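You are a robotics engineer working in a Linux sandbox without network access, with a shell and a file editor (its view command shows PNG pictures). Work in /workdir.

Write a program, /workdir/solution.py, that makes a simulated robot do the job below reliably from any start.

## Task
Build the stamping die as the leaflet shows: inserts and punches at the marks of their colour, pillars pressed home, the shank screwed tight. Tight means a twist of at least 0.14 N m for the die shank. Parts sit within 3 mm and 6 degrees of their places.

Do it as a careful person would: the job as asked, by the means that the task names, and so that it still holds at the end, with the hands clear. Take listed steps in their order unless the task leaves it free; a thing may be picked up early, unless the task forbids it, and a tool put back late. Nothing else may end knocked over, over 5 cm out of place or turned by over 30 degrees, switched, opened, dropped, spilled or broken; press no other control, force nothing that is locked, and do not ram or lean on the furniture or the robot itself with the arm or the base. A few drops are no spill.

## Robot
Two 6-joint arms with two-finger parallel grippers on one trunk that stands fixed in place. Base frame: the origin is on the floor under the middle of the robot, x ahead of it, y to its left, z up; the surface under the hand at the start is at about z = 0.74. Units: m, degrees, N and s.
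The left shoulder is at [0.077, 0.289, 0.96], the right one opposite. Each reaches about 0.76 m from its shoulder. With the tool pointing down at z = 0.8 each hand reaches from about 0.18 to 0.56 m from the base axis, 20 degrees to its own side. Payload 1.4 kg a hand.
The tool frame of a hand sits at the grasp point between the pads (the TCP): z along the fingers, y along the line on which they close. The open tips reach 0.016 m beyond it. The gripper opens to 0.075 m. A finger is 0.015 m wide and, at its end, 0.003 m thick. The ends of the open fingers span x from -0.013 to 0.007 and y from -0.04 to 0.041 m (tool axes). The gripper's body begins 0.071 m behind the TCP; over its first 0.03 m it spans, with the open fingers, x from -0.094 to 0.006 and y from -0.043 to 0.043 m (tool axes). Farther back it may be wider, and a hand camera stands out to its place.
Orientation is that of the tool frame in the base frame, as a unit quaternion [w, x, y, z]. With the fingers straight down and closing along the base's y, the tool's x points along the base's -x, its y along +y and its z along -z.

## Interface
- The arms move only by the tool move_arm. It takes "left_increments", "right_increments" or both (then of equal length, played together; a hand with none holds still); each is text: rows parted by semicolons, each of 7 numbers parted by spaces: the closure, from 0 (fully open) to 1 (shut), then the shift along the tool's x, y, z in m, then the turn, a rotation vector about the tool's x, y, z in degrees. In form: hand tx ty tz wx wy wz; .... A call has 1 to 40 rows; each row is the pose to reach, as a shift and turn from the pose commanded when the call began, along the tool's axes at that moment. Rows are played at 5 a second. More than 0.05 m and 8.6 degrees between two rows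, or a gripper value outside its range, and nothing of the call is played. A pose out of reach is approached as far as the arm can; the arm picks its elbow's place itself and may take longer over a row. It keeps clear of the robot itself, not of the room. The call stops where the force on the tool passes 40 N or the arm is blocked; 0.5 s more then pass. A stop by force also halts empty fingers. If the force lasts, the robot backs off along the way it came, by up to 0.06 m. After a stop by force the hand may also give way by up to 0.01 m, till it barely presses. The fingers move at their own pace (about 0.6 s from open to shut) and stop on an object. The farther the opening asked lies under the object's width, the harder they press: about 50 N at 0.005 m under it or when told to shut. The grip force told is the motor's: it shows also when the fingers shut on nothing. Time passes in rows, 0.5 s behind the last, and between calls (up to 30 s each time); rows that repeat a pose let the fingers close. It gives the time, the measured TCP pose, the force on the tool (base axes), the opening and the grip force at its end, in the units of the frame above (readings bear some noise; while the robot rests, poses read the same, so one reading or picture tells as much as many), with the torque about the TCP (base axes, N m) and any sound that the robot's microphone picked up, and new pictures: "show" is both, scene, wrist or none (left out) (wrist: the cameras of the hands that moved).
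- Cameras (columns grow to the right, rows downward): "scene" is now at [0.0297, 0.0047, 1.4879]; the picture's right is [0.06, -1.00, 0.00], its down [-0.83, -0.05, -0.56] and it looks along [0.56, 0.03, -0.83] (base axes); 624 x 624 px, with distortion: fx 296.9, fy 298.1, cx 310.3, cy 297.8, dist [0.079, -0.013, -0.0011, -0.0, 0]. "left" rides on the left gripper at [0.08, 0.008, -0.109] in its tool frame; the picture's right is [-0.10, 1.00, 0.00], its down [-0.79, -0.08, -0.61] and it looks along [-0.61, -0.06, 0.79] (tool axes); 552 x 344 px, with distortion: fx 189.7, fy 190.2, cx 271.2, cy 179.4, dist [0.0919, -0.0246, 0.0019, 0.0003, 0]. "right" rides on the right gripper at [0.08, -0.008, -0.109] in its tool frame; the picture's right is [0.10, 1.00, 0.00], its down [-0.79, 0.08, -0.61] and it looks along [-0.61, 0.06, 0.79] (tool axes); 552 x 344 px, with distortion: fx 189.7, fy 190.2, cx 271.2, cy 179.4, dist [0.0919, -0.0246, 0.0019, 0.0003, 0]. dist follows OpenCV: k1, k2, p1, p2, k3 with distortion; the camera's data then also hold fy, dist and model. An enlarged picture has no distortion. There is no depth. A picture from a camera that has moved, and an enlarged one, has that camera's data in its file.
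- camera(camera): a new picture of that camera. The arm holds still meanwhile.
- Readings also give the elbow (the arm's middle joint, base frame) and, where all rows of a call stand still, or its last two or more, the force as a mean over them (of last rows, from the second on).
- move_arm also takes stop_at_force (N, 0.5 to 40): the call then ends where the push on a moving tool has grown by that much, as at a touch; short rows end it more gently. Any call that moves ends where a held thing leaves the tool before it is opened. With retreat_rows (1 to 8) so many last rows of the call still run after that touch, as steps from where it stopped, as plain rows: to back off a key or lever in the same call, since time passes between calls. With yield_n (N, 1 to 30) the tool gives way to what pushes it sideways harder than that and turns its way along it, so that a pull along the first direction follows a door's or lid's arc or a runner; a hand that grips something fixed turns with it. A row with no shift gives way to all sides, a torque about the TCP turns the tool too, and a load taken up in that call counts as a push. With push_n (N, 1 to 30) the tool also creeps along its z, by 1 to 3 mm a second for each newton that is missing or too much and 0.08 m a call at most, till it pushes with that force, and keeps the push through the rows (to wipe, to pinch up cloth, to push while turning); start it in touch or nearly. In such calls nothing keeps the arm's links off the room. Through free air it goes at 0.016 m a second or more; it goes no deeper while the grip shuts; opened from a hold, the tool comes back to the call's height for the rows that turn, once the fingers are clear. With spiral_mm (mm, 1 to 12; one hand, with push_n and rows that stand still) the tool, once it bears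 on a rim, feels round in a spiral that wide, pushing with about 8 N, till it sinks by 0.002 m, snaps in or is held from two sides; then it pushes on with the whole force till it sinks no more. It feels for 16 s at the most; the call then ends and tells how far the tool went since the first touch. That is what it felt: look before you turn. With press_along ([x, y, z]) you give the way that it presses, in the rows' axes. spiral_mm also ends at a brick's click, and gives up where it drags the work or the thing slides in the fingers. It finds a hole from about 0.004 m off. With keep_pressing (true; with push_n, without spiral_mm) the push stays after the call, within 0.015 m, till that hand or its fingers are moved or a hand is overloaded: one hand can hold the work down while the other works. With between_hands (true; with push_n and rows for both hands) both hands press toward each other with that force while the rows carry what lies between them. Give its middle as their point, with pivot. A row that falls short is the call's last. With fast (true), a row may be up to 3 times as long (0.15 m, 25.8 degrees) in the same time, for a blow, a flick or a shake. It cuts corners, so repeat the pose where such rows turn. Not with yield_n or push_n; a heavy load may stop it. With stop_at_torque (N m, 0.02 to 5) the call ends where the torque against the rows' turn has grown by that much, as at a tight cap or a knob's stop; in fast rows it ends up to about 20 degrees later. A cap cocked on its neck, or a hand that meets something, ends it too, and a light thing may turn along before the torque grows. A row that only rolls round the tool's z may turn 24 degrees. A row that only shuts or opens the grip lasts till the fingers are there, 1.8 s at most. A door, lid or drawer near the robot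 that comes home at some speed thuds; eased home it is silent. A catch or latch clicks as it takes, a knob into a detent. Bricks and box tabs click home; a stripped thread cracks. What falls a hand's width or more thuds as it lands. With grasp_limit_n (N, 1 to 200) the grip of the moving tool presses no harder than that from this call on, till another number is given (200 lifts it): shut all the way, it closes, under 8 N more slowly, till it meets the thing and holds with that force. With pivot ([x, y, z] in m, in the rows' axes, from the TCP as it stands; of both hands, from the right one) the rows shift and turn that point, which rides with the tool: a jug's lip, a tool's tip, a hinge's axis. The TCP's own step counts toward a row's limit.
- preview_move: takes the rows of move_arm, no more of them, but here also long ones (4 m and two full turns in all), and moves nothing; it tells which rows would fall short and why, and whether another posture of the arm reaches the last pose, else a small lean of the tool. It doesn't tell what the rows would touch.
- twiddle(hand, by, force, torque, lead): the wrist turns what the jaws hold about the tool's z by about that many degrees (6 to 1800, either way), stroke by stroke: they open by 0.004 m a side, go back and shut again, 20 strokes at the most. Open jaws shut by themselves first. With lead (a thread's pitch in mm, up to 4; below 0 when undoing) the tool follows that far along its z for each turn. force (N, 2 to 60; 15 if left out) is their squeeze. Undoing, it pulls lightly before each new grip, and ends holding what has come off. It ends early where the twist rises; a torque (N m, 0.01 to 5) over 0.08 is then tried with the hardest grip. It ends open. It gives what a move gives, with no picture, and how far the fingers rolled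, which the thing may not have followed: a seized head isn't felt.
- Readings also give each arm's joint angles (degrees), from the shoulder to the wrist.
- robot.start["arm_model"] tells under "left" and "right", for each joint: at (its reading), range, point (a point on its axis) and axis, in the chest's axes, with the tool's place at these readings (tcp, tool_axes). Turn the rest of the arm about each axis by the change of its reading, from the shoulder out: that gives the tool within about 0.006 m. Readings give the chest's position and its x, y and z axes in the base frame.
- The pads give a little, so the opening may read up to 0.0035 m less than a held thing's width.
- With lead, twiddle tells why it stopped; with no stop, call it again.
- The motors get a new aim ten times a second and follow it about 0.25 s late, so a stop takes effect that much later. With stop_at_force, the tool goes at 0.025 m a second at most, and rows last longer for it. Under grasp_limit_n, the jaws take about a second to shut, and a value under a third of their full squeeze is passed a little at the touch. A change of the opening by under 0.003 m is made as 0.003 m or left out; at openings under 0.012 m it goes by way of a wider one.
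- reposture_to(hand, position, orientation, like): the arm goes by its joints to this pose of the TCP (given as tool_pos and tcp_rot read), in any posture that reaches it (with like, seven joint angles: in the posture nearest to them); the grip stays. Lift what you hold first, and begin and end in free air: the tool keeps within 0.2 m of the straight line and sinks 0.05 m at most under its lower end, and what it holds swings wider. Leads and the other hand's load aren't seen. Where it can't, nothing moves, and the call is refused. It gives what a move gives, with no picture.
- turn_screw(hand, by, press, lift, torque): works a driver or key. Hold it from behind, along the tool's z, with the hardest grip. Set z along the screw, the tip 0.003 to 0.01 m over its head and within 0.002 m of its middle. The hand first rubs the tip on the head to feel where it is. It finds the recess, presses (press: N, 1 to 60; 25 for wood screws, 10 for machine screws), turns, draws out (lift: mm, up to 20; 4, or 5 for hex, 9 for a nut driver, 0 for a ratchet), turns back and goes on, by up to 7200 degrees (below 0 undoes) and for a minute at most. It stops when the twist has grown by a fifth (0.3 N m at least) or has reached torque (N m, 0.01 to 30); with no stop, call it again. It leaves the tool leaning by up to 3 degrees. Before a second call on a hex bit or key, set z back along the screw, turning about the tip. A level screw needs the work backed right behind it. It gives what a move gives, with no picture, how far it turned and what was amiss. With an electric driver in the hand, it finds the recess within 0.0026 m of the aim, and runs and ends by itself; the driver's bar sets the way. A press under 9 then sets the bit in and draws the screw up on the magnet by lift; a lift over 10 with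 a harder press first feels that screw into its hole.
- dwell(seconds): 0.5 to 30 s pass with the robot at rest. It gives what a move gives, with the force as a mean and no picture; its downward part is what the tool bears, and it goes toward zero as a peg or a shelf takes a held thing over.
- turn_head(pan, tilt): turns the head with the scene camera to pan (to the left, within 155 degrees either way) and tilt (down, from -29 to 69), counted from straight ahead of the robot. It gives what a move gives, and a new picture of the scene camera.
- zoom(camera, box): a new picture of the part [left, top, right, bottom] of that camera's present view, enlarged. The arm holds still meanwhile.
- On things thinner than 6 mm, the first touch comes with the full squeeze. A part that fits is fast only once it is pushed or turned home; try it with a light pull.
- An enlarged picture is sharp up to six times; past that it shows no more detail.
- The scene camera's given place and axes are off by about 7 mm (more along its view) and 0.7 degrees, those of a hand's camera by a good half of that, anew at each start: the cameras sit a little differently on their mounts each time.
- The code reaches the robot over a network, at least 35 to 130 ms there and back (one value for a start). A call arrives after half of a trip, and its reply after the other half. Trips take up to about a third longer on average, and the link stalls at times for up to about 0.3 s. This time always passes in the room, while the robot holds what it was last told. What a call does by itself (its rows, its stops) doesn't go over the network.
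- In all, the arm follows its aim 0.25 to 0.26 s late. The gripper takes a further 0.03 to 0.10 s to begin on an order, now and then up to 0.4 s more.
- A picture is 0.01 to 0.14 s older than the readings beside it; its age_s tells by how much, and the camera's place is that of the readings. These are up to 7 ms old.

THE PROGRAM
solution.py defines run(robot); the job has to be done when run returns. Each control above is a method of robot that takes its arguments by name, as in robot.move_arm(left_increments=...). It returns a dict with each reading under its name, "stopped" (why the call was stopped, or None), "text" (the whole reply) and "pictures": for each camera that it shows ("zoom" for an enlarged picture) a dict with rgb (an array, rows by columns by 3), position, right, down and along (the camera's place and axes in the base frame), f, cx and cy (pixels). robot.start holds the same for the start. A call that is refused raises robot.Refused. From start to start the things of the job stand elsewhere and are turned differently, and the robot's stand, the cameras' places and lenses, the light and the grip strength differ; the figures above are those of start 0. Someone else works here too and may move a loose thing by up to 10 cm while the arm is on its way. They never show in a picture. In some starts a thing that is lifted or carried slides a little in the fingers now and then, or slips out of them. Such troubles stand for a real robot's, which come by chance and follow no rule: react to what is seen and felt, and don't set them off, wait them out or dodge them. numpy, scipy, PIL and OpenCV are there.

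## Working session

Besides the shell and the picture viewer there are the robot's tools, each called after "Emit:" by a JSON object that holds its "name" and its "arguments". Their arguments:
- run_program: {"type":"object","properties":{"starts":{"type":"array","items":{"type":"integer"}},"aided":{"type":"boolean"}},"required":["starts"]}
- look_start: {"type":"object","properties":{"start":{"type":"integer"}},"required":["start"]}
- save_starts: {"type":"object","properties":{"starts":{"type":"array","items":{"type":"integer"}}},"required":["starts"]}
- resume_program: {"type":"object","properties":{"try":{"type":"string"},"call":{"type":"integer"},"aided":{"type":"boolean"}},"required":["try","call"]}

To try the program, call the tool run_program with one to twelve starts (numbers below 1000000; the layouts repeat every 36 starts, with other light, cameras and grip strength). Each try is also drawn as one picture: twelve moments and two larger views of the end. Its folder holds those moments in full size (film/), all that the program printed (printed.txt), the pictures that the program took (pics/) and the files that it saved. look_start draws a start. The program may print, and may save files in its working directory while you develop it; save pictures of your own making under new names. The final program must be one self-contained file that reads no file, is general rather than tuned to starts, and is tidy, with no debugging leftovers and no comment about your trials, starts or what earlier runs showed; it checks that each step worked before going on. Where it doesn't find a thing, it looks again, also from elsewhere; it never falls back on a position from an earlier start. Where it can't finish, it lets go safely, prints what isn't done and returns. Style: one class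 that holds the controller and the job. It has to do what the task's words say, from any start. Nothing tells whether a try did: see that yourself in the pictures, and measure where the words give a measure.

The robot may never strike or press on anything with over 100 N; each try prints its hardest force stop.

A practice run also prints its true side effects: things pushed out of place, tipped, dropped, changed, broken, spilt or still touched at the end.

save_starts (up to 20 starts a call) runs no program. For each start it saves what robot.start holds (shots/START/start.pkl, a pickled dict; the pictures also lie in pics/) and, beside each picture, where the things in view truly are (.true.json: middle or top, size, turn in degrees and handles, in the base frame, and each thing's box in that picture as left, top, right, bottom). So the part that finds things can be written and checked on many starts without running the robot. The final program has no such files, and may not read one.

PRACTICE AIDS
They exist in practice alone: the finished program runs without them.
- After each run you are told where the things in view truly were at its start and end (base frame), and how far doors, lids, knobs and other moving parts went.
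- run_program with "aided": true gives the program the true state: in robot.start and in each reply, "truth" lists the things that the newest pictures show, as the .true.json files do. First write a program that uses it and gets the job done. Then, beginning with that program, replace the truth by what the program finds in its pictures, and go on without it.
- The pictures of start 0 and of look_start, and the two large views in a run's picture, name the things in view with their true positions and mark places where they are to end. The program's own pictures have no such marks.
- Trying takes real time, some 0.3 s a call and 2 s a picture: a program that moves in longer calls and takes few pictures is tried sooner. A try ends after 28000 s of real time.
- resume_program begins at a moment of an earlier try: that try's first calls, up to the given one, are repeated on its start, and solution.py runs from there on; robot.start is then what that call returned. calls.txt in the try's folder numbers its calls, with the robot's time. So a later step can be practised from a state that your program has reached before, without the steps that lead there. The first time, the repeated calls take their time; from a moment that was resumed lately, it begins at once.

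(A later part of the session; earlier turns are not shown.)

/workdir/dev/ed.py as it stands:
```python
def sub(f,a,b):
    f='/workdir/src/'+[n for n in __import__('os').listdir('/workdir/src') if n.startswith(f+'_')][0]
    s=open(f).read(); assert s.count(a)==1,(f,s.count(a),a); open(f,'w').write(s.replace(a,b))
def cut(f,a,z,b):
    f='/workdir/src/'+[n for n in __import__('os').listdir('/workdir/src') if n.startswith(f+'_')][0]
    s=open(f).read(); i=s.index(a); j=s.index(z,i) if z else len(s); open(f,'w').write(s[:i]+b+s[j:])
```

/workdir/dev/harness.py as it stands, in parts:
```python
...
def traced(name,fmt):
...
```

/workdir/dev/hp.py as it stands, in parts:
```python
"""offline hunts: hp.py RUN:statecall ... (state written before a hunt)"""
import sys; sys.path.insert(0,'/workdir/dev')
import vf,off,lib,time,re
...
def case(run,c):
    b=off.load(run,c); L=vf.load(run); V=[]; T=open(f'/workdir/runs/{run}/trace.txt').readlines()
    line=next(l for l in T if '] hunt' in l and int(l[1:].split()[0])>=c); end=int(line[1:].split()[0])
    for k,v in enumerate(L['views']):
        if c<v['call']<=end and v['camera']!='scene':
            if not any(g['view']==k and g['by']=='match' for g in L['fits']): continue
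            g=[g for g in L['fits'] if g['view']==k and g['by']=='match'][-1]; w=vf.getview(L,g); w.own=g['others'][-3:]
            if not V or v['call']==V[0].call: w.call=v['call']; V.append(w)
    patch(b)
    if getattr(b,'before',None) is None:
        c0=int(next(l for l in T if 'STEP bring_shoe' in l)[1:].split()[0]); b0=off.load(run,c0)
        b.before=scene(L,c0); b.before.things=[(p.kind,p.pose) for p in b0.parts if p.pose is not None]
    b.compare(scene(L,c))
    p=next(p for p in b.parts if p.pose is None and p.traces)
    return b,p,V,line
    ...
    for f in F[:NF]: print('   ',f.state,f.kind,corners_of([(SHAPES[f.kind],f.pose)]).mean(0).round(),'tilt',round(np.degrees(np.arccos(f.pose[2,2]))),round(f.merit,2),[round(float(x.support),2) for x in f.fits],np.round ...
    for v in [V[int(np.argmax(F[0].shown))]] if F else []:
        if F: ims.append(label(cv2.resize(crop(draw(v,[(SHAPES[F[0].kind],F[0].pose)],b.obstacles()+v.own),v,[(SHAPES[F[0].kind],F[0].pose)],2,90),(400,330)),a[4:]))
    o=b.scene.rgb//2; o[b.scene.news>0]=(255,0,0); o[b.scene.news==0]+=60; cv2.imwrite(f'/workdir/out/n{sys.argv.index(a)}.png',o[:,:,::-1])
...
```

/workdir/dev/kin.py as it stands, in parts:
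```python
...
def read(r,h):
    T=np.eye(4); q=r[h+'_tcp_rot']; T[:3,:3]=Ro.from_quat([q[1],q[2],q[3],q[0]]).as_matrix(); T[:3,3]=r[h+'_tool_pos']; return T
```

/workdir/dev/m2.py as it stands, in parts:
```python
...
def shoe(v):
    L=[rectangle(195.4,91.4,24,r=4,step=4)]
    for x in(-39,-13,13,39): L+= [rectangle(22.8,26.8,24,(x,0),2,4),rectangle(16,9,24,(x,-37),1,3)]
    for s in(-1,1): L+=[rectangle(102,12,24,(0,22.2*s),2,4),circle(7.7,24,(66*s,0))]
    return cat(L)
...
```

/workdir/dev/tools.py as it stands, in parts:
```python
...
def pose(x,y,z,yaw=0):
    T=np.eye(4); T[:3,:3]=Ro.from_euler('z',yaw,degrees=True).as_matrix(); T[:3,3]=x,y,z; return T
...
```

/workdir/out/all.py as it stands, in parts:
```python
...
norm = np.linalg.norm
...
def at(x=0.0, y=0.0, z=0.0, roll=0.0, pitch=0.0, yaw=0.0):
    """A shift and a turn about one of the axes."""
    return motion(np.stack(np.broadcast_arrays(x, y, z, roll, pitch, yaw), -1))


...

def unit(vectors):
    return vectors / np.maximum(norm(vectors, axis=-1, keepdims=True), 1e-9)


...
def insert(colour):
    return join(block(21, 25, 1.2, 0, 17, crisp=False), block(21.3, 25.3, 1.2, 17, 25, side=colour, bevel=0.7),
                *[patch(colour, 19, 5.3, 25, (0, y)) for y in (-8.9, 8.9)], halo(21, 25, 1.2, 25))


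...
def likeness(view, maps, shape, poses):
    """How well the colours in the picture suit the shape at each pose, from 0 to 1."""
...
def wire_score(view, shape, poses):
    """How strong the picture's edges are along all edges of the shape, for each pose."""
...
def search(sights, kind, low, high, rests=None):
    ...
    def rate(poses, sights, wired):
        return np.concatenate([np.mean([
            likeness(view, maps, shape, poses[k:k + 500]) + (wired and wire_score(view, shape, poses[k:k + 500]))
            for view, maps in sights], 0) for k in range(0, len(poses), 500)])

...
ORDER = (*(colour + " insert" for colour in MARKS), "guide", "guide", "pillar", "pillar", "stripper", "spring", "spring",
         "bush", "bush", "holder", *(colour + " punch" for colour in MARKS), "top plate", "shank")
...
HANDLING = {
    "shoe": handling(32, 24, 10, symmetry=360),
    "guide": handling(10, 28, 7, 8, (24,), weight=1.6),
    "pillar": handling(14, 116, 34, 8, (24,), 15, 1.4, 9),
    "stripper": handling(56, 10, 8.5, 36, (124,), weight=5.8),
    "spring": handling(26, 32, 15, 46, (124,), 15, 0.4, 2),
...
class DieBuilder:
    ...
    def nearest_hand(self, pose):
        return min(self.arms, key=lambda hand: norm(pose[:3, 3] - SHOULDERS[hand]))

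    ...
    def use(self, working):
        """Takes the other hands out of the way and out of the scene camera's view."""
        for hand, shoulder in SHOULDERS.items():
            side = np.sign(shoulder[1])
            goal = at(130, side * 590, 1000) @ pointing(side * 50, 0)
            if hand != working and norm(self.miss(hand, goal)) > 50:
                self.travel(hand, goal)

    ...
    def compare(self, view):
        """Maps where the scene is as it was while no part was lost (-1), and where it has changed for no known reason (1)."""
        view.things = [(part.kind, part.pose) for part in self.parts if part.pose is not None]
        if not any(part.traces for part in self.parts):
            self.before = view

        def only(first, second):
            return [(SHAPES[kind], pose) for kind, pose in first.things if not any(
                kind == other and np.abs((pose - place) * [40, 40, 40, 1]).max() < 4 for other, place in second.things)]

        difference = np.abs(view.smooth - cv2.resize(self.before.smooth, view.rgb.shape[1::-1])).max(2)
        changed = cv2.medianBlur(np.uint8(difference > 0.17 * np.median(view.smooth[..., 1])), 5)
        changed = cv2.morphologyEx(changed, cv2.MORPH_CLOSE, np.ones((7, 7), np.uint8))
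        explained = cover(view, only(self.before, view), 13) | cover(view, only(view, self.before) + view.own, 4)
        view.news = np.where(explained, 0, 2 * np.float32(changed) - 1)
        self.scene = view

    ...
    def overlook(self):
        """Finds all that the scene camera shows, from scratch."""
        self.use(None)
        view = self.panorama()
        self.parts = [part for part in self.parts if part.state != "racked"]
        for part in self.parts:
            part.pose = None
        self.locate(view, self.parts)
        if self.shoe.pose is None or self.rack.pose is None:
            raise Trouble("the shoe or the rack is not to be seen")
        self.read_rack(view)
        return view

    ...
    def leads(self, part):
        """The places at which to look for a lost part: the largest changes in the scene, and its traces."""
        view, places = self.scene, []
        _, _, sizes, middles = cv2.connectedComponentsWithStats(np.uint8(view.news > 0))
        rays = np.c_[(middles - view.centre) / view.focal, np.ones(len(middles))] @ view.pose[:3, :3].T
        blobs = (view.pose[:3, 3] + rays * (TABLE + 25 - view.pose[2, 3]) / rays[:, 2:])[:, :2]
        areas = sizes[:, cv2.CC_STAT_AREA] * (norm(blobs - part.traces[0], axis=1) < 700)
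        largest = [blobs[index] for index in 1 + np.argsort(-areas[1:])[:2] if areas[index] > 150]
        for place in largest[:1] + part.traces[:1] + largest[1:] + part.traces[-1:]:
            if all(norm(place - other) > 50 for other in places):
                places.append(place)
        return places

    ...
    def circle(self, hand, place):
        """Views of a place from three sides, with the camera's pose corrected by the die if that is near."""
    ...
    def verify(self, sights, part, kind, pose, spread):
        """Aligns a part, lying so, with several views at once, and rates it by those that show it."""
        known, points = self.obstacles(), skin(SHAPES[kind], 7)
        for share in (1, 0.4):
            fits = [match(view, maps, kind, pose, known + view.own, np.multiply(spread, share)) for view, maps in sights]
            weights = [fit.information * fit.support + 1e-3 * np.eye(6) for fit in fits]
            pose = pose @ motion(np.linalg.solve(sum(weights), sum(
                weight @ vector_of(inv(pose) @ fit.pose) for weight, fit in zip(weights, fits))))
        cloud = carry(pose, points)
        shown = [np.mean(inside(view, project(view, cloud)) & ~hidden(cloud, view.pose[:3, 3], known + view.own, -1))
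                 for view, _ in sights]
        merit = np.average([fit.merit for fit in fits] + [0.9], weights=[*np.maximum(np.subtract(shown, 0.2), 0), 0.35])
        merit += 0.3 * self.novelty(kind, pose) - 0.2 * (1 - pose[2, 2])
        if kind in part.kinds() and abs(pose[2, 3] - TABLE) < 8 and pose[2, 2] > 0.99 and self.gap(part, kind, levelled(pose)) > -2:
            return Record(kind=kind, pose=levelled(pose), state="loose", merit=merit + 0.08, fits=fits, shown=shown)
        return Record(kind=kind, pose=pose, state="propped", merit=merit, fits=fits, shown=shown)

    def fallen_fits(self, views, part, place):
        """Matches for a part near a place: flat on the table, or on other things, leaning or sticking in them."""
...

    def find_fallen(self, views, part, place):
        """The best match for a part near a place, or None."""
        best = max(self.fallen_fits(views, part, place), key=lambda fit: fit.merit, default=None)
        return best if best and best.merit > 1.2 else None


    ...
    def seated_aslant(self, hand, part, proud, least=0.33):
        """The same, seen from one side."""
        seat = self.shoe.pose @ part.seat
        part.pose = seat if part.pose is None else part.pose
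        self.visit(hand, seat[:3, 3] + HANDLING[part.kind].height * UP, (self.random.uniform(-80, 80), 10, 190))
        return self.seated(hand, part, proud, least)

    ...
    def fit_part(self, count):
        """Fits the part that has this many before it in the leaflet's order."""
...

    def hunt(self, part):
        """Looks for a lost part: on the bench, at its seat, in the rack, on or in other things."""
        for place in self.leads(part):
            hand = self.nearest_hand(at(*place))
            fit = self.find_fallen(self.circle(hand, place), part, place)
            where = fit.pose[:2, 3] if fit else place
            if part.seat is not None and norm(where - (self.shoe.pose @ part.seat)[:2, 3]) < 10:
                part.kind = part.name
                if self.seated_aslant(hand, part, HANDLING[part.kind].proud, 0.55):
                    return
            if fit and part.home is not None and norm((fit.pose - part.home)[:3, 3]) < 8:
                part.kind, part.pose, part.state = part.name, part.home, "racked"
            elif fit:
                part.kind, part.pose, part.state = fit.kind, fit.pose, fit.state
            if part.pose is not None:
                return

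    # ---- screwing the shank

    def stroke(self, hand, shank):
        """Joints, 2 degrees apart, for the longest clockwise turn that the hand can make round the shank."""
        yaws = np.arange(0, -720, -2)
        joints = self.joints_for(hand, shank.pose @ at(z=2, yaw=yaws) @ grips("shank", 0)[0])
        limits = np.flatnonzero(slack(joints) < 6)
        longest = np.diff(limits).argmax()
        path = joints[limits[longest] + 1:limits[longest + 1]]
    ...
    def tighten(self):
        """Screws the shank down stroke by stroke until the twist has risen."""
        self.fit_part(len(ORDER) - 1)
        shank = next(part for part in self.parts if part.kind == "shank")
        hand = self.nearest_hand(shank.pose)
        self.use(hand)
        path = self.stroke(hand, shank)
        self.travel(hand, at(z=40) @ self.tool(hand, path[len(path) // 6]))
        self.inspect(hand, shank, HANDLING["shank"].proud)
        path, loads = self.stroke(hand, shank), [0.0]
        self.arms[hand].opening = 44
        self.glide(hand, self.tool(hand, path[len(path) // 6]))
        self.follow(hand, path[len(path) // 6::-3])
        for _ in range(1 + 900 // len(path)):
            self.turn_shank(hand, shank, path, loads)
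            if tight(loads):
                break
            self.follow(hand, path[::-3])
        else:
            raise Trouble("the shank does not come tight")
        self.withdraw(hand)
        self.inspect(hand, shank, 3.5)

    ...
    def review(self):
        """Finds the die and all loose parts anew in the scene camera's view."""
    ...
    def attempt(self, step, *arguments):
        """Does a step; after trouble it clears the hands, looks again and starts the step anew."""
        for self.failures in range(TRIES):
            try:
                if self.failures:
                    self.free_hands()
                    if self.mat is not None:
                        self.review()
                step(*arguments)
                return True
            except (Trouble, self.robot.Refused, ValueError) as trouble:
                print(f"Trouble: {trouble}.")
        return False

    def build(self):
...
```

View /workdir/out/m.png

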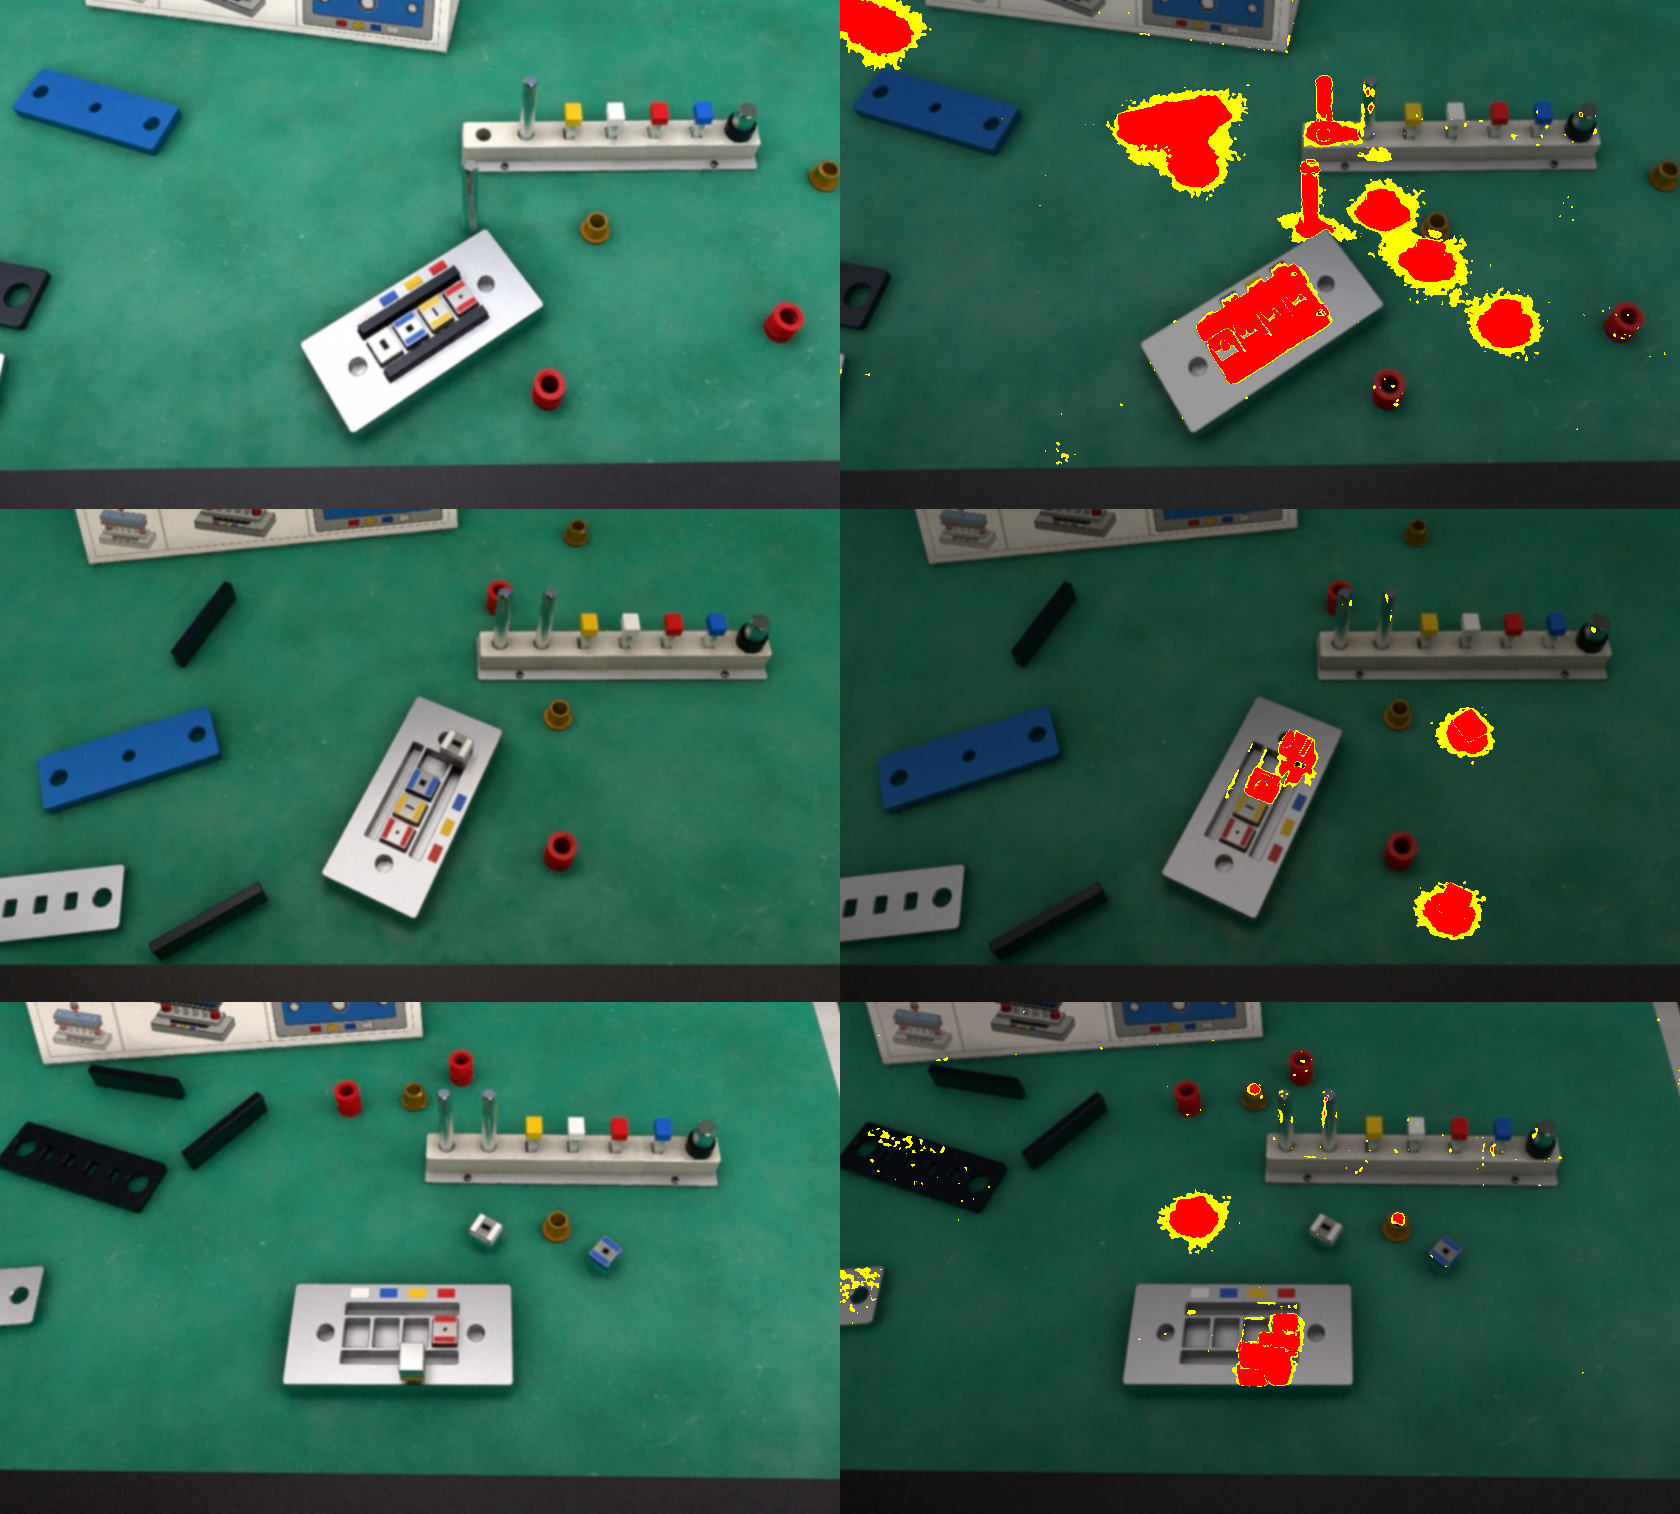

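```bash
cd /workdir; python3 - <<'E'
s=open('dev/hp.py').read()
s=s.replace("    for v in [V[int(np.argmax(F[0].shown))]] if F else []:\n","    for v in [V[int(np.argmax(F[0].shown))]] if F and max(F[0].shown)>.2 else []:\n")
s=s.replace("if not V or v['call']==V[0].call: w.call=v['call']; V.append(w)","if len(V)<3: V.append(w)")
open('dev/hp.py','w').write(s)
import sys; sys.path.insert(0,'/workdir/dev')
from ed import *
sub('a','''def unit(vectors):''','''def slant(poses):
    """How far the z axis is from the vertical."""
    return np.degrees(np.arccos(np.clip(poses[..., 2, 2], -1, 1)))


def unit(vectors):''')
sub('c','''        return np.concatenate([np.mean([
            likeness(view, maps, shape, poses[k:k + 500]) + (wired and wire_score(view, shape, poses[k:k + 500]))
            for view, maps in sights], 0) for k in range(0, len(poses), 500)])''','''        return np.concatenate([np.mean([
            likeness(view, maps, shape, poses[k:k + 500]) + (wired and wire_score(view, shape, poses[k:k + 500]))
            for view, maps in sights], 0) for k in range(0, len(poses), 500)]) - 0.02 * np.log1p(slant(poses) / 5)''')
sub('e','''- 0.2 * (1 - pose[2, 2])''','''- 0.04 * np.log1p(slant(pose) / 5)''')
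sub('e','''pose[2, 2] > 0.99''','''slant(pose) < 8''')
E
time python3 dev/hp.py 050_start81:212 050_start82:201 049_start77:376 049_start72:211 050_start83:375 050_start83:453 048_start53:628 048_start44:613 048_start40:525 048_start40:305 048_start47:239 049_start77:155
```

```text
050_start81:212 3 30 s [( ([370., -18., 776.]), 0, 220)] leads [[369.0, -18.0]] SCENE None
    propped upturned grey insert [371. -18. 768.] tilt 4 1.51 [0.73, 0.62, 0.68] [0.8 0.8 0.8] nov 0.93
    propped upturned grey insert [373. -18. 769.] tilt 6 1.47 [0.7, 0.6, 0.65] [0.8 0.8 0.8] nov 0.86
050_start82:201 3 9 s [( ([270., 57., 776.]), 180, 210)] leads [[263.0, 52.0]] SCENE None
    propped upturned yellow insert [260.  52. 772.] tilt 5 1.54 [0.6, 0.48, 0.57] [1. 1. 1.] nov 0.96
    propped upturned yellow insert [257.  53. 769.] tilt 8 1.47 [0.55, 0.62, 0.67] [0.8 0.8 0.8] nov 0.63
049_start77:376 3 29 s [( ([309., 126., 776.]), 180, 385)] leads [[307.0, 129.0], [306.0, 75.0], [142.0, 578.0]] SCENE None
    propped upturned grey insert [303. 130. 774.] tilt 8 1.54 [0.78, 0.76, 0.64] [1. 1. 1.] nov 0.85
    propped grey insert on its side [309. 129. 777.] tilt 8 1.48 [0.63, 0.7, 0.6] [1. 1. 1.] nov 0.9
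049_start72:211 3 34 s [( ([326., -45., 776.]), 0, 219)] leads [[327.0, -45.0], [338.0, -551.0]] SCENE None
    propped grey insert [325. -45. 781.] tilt 2 1.59 [0.66, 0.75, 0.86] [1. 1. 1.] nov 0.81
    propped upturned grey insert [326. -45. 781.] tilt 16 1.58 [0.71, 0.85, 0.7] [1. 1. 1.] nov 0.81
050_start83:375 3 15 s [] leads [[341.0, 80.0], [498.0, 474.0]] SCENE None
    propped pillar [323.  75. 826.] tilt 3 1.2 [0.54, 0.76, 0.76] [0.9 0.9 0.9] nov 0.68
    propped pillar [323.  76. 825.] tilt 4 1.13 [0.47, 0.37, 0.75] [0.8 0.8 0.8] nov 0.92
050_start83:453 3 8 s [] leads [[498.0, 474.0], [324.0, 143.0]] SCENE None
    propped pillar [534. 488. 806.] tilt 0 0.82 [0.0, 0.0, 0.0] [0.  0.  0.1] nov -0.27
    propped pillar [516. 495. 791.] tilt 30 0.82 [0.0, 0.0, 0.0] [0. 0. 0.] nov -0.02
048_start53:628 2 11 s [( ([362., 32., 838.]), 86, 634)] leads [[221.0, -4.0], [327.0, -3.0], [382.0, -21.0]] SCENE None
    propped red punch [283.  31. 923.] tilt 68 0.71 [0.0, 0.71] [0. 1.] nov 0.0
    propped red punch [225.  12. 862.] tilt 50 0.69 [0.64, 0.0] [0.9 0.4] nov 0.0
048_start44:613 2 17 s [( ([309., 7., 810.]), 1, 620)] leads [[258.0, 26.0], [312.0, 6.0], [505.0, -103.0]] SCENE None
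    propped blue punch [315.   8. 830.] tilt 2 1.73 [0.86, 0.81] [0.8 1. ] nov 0.53
    propped blue punch [315.   8. 830.] tilt 2 1.71 [0.85, 0.8] [0.8 1. ] nov 0.49
048_start40:525 2 35 s [( ([ 490., -147., 778.]), 3, 531)] leads [[332.0, -2.0], [491.0, -146.0], [213.0, 46.0]] SCENE None
    propped yellow punch on its side [326.  -3. 786.] tilt 5 1.23 [0.0, 0.78] [0.  0.6] nov 0.31
    propped yellow punch on its face [327.   2. 789.] tilt 40 1.2 [0.0, 0.87] [0.  0.6] nov 0.42
048_start40:305 2 2 s [( ([378., 374., 753.]), 6, 311)] leads [[374.0, 345.0]] SCENE None
    propped stripper [380. 377. 752.] tilt 3 1.6 [0.65, 0.65] [0.9 0.9] nov 0.53
048_start47:239 2 16 s [( ([519., 515., 754.]), 0, 248), ( ([314., 13., 774.]), 39, 248)] leads [[301.0, 7.0], [500.0, 296.0]] SCENE ('guide on its side', array([ 169., -464.]), 1.4)
    propped guide on its side [311.  17. 776.] tilt 55 1.53 [0.84, 0.93] [0.8 0.8] nov 0.13
    propped guide [311.  17. 776.] tilt 34 1.52 [0.85, 0.93] [0.8 0.8] nov 0.09
049_start77:155 3 20 s [( ([308., 47., 774.]), 90, 164)] leads [[303.0, 52.0]] SCENE None
    propped yellow insert on its face [304.  55. 776.] tilt 1 1.75 [0.74, 0.67, 0.7] [1. 1. 1.] nov 0.75
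    propped yellow insert on its side [304.  55. 773.] tilt 2 1.52 [0.58, 0.56, 0.67] [0.8 0.8 0.8] nov 0.73
real	3m54.322s
user	4m32.682s
sys	0m8.809s
```

View /workdir/out/m.png

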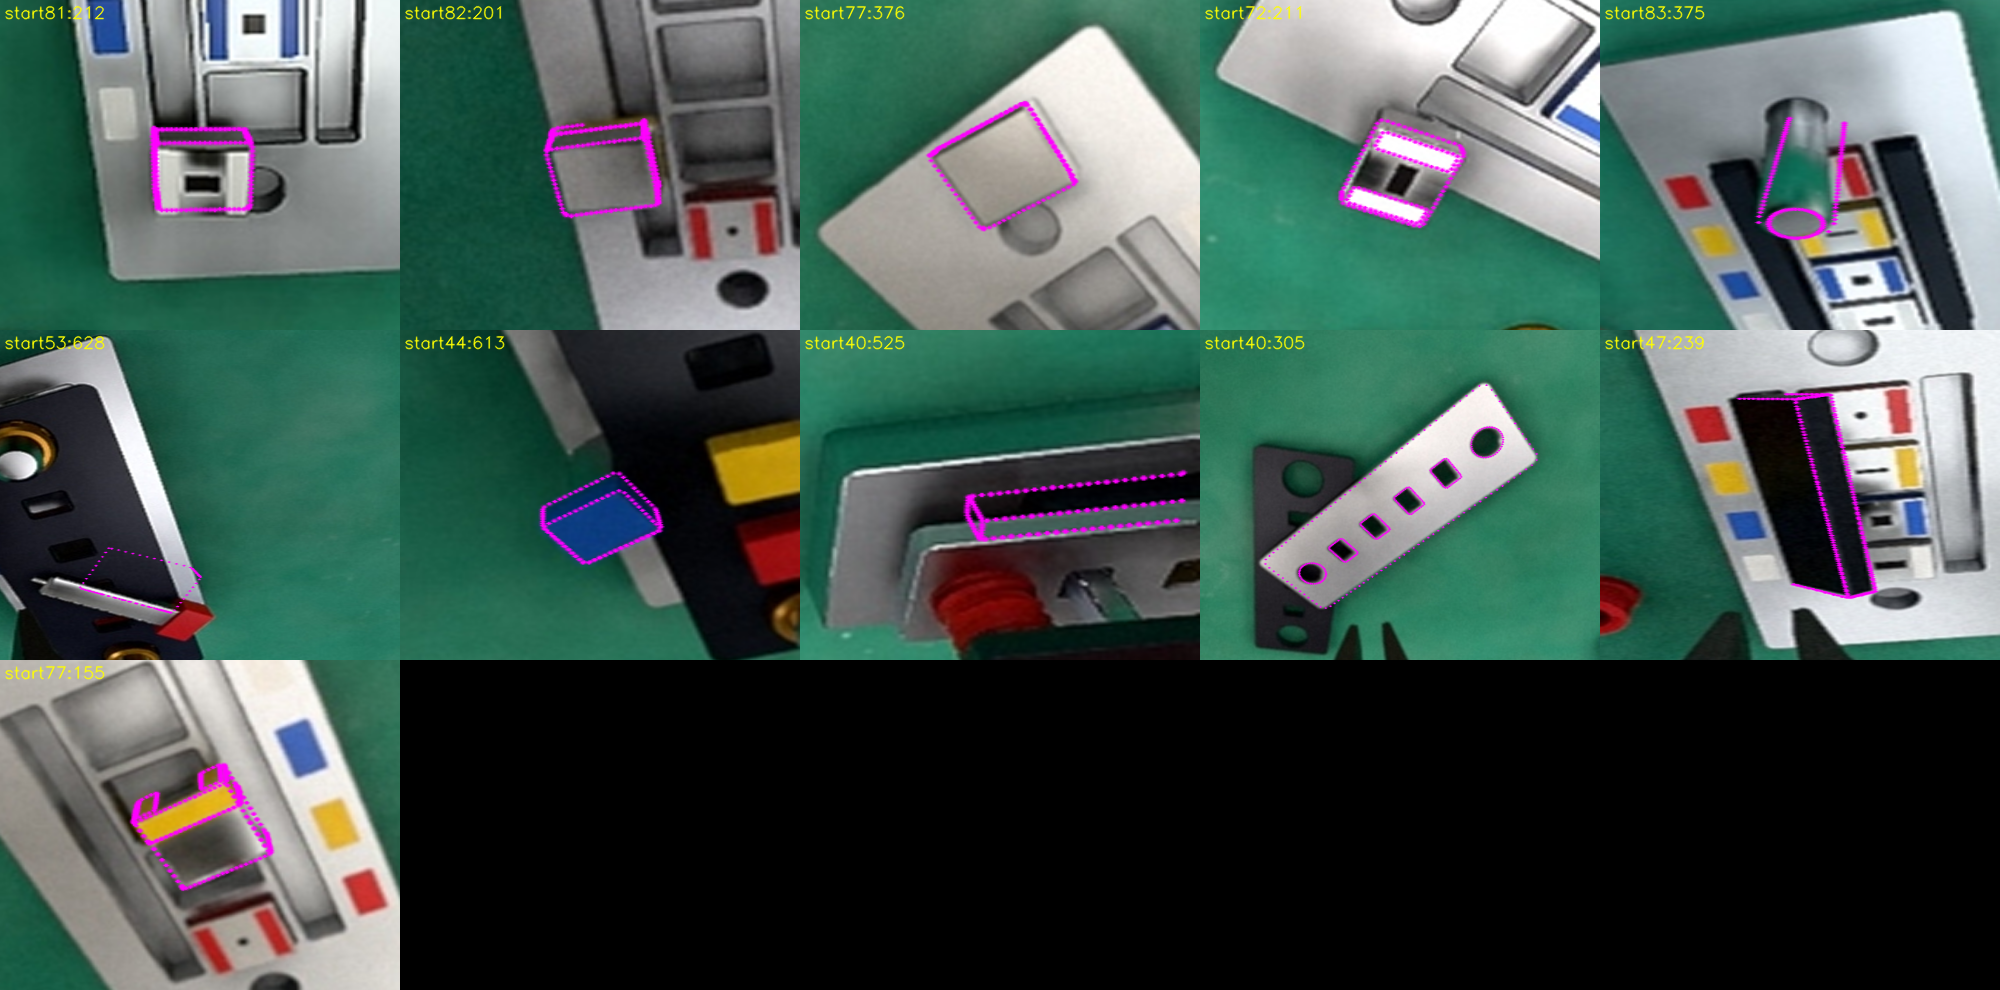

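```bash
cd /workdir; python3 - <<'E'
import cv2,numpy as np
ims=[cv2.resize(cv2.imread(f'out/n{k}.png'),(1100,356)) for k in (3,5,7,9,11,4)]
cv2.imwrite('out/m.png',np.vstack([np.hstack(ims[k:k+2]) for k in (0,2,4)]))
E
```

```text
(no output)
```

View /workdir/out/m.png

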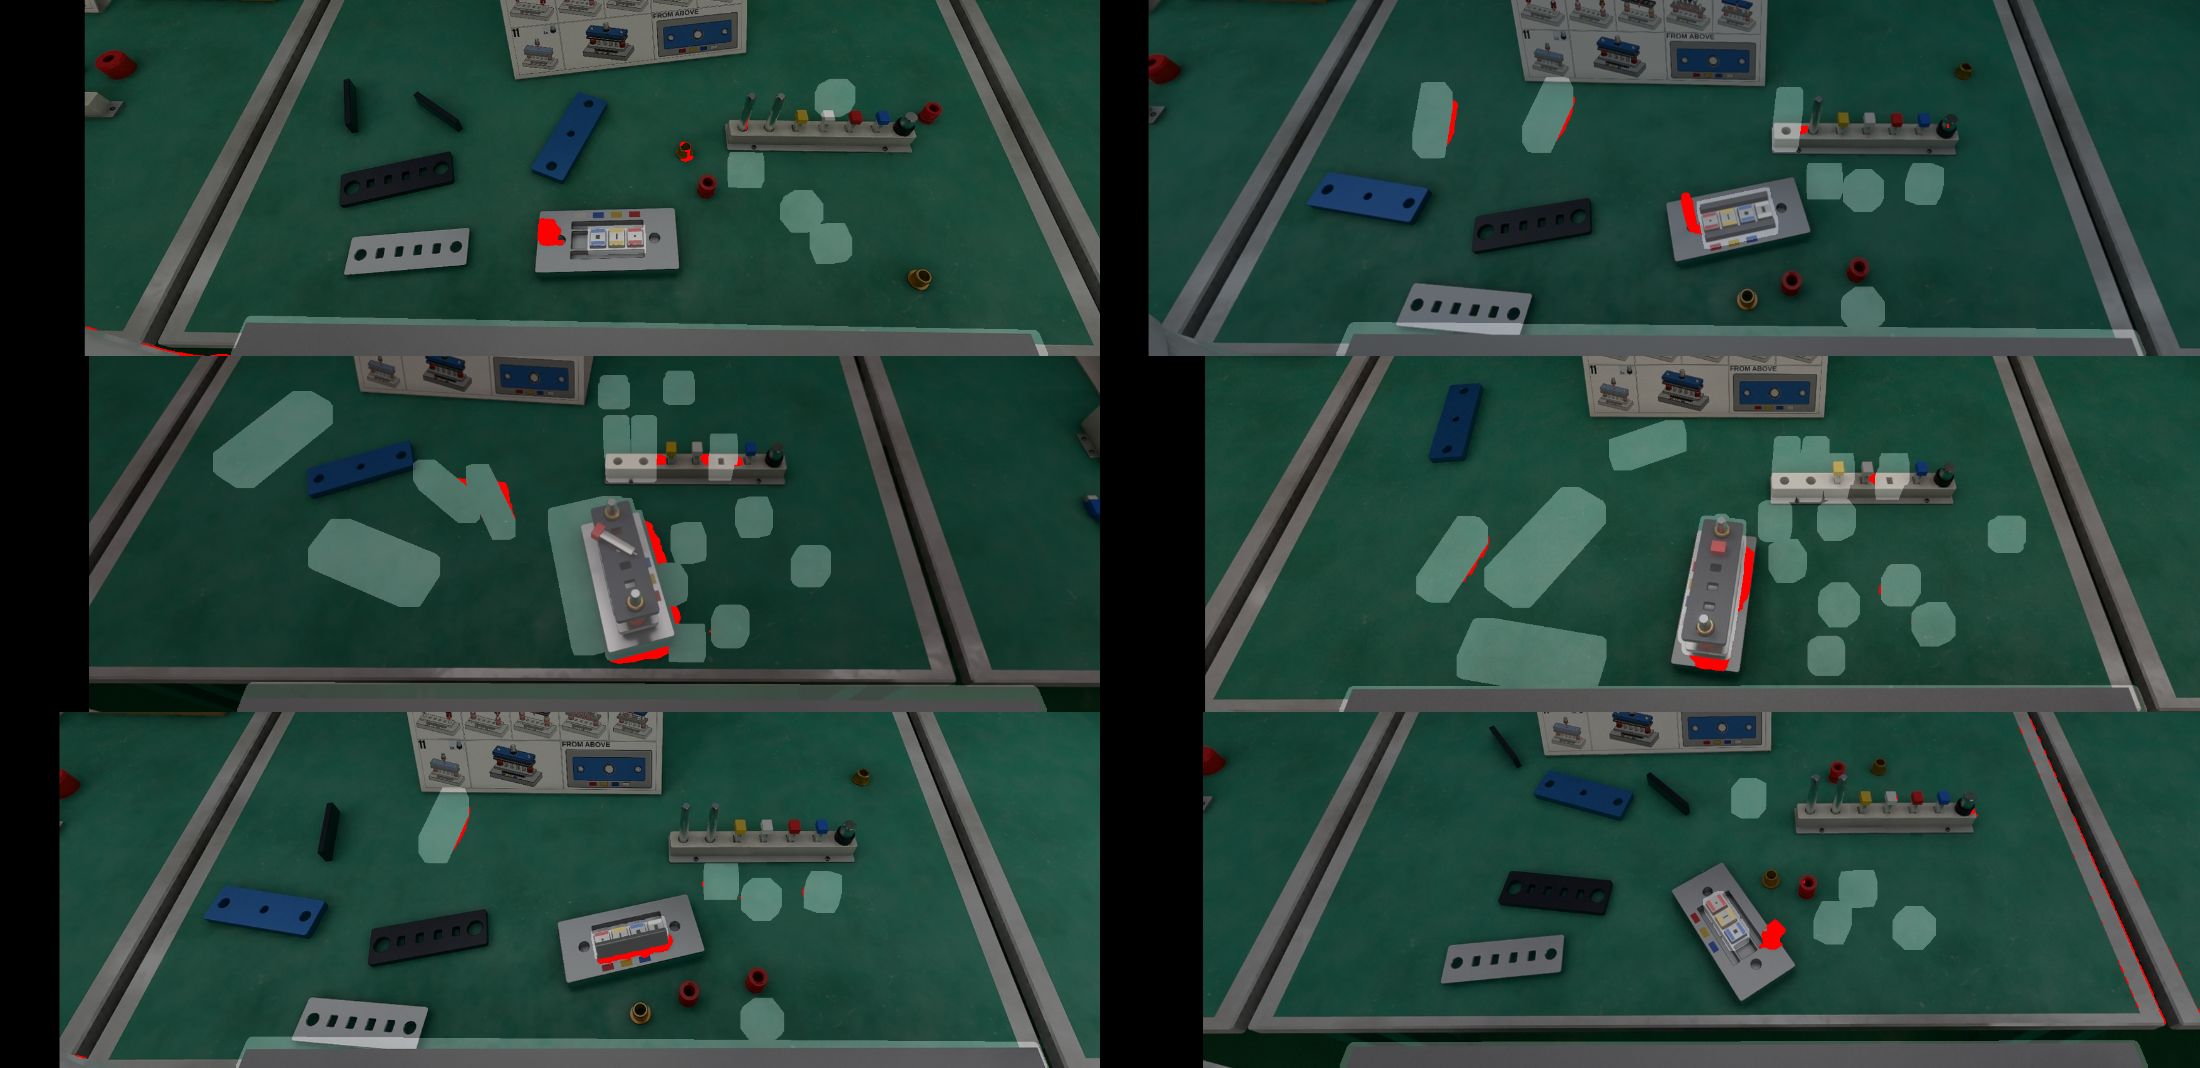

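```bash
cd /workdir; cat > dev/e15.py <<'E'
import sys; sys.path.insert(0,'/workdir/dev')
from ed import *
cut('e','    def find_fallen(',None,'''    def find_fallen(self, part):
        """Follows the leads to a lost part until it is seen clearly; gives the best match, or None."""
        fits = []
        for place in self.leads(part):
            fits += self.fallen_fits(self.circle(self.nearest_hand(at(*place)), place), part, place)
            if any(fit.merit > 1.45 for fit in fits):
                break
        return max((fit for fit in fits if fit.merit > 1.15), key=lambda fit: fit.merit, default=None)
''')
sub('e','''- 0.04 * np.log1p(slant(pose) / 5)
''','''- 0.04 * np.log1p(slant(pose) / 5)
        merit -= 0.05 * sum(norm(place - pose[:2, 3]) < 12 for place in part.traces[1:])
''')
sub('e','''        _, _, sizes, middles = cv2.connectedComponentsWithStats(np.uint8(view.news > 0))
''','''        new = cv2.morphologyEx(np.uint8(view.news > 0), cv2.MORPH_OPEN, np.ones((7, 7), np.uint8))
        _, _, sizes, middles = cv2.connectedComponentsWithStats(new)
''')
cut('g','    def hunt(','    # ---- screwing','''    def fell_in(self, part, place):
        """Whether a lost part, thought to be at a place that is near its seat, is seen at that seat or stuck above it."""
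        if part.seat is not None and norm(place - (self.shoe.pose @ part.seat)[:2, 3]) < 12:
            hand, part.kind = self.nearest_hand(at(*place)), part.name
            self.use(hand)
            self.seated_aslant(hand, part, HANDLING[part.kind].proud, 0.55)
        return part.pose is not None

    def hunt(self, part):
        """Looks for a lost part: at its seat, in the rack, on the bench, on or in other things."""
        if self.fell_in(part, part.traces[0]):
            return
        fit = self.find_fallen(part)
        if fit is None or self.fell_in(part, fit.pose[:2, 3]):
            return
        if part.home is not None and norm((fit.pose - part.home)[:3, 3]) < 8:
            part.kind, part.pose, part.state = part.name, part.home, "racked"
        else:
            part.kind, part.pose, part.state = fit.kind, fit.pose, fit.state

''')
sub('g','''        for part in self.parts:
            if part.state == "stuck":''','''        if count and not self.failures and ORDER[count].split()[-1] != ORDER[count - 1].split()[-1]:
            self.review()
        for part in self.parts:
            if part.state == "stuck":''')
sub('g','''        self.fit_part(len(ORDER) - 1)
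''','''        if self.failures:
            self.fit_part(len(ORDER) - 1)
''')
sub('e','''        if not any(part.traces for part in self.parts):''','''        if not any(part.traces for part in self.parts if part.state != "fitted"):''')
E
python3 dev/e15.py; python3 dev/lib.py; cat > dev/cfg.py <<'E'
def main(b):
    b.build()
E
cat >> dev/trace.py <<'E'
traced('leads',lambda b,r,F,p:(p.name,np.round(r).tolist()))
E
sed -i 's/|PROP|DROP|/|PROP|DROP|leads |/' dev/sm
```

```text
(no output)
```

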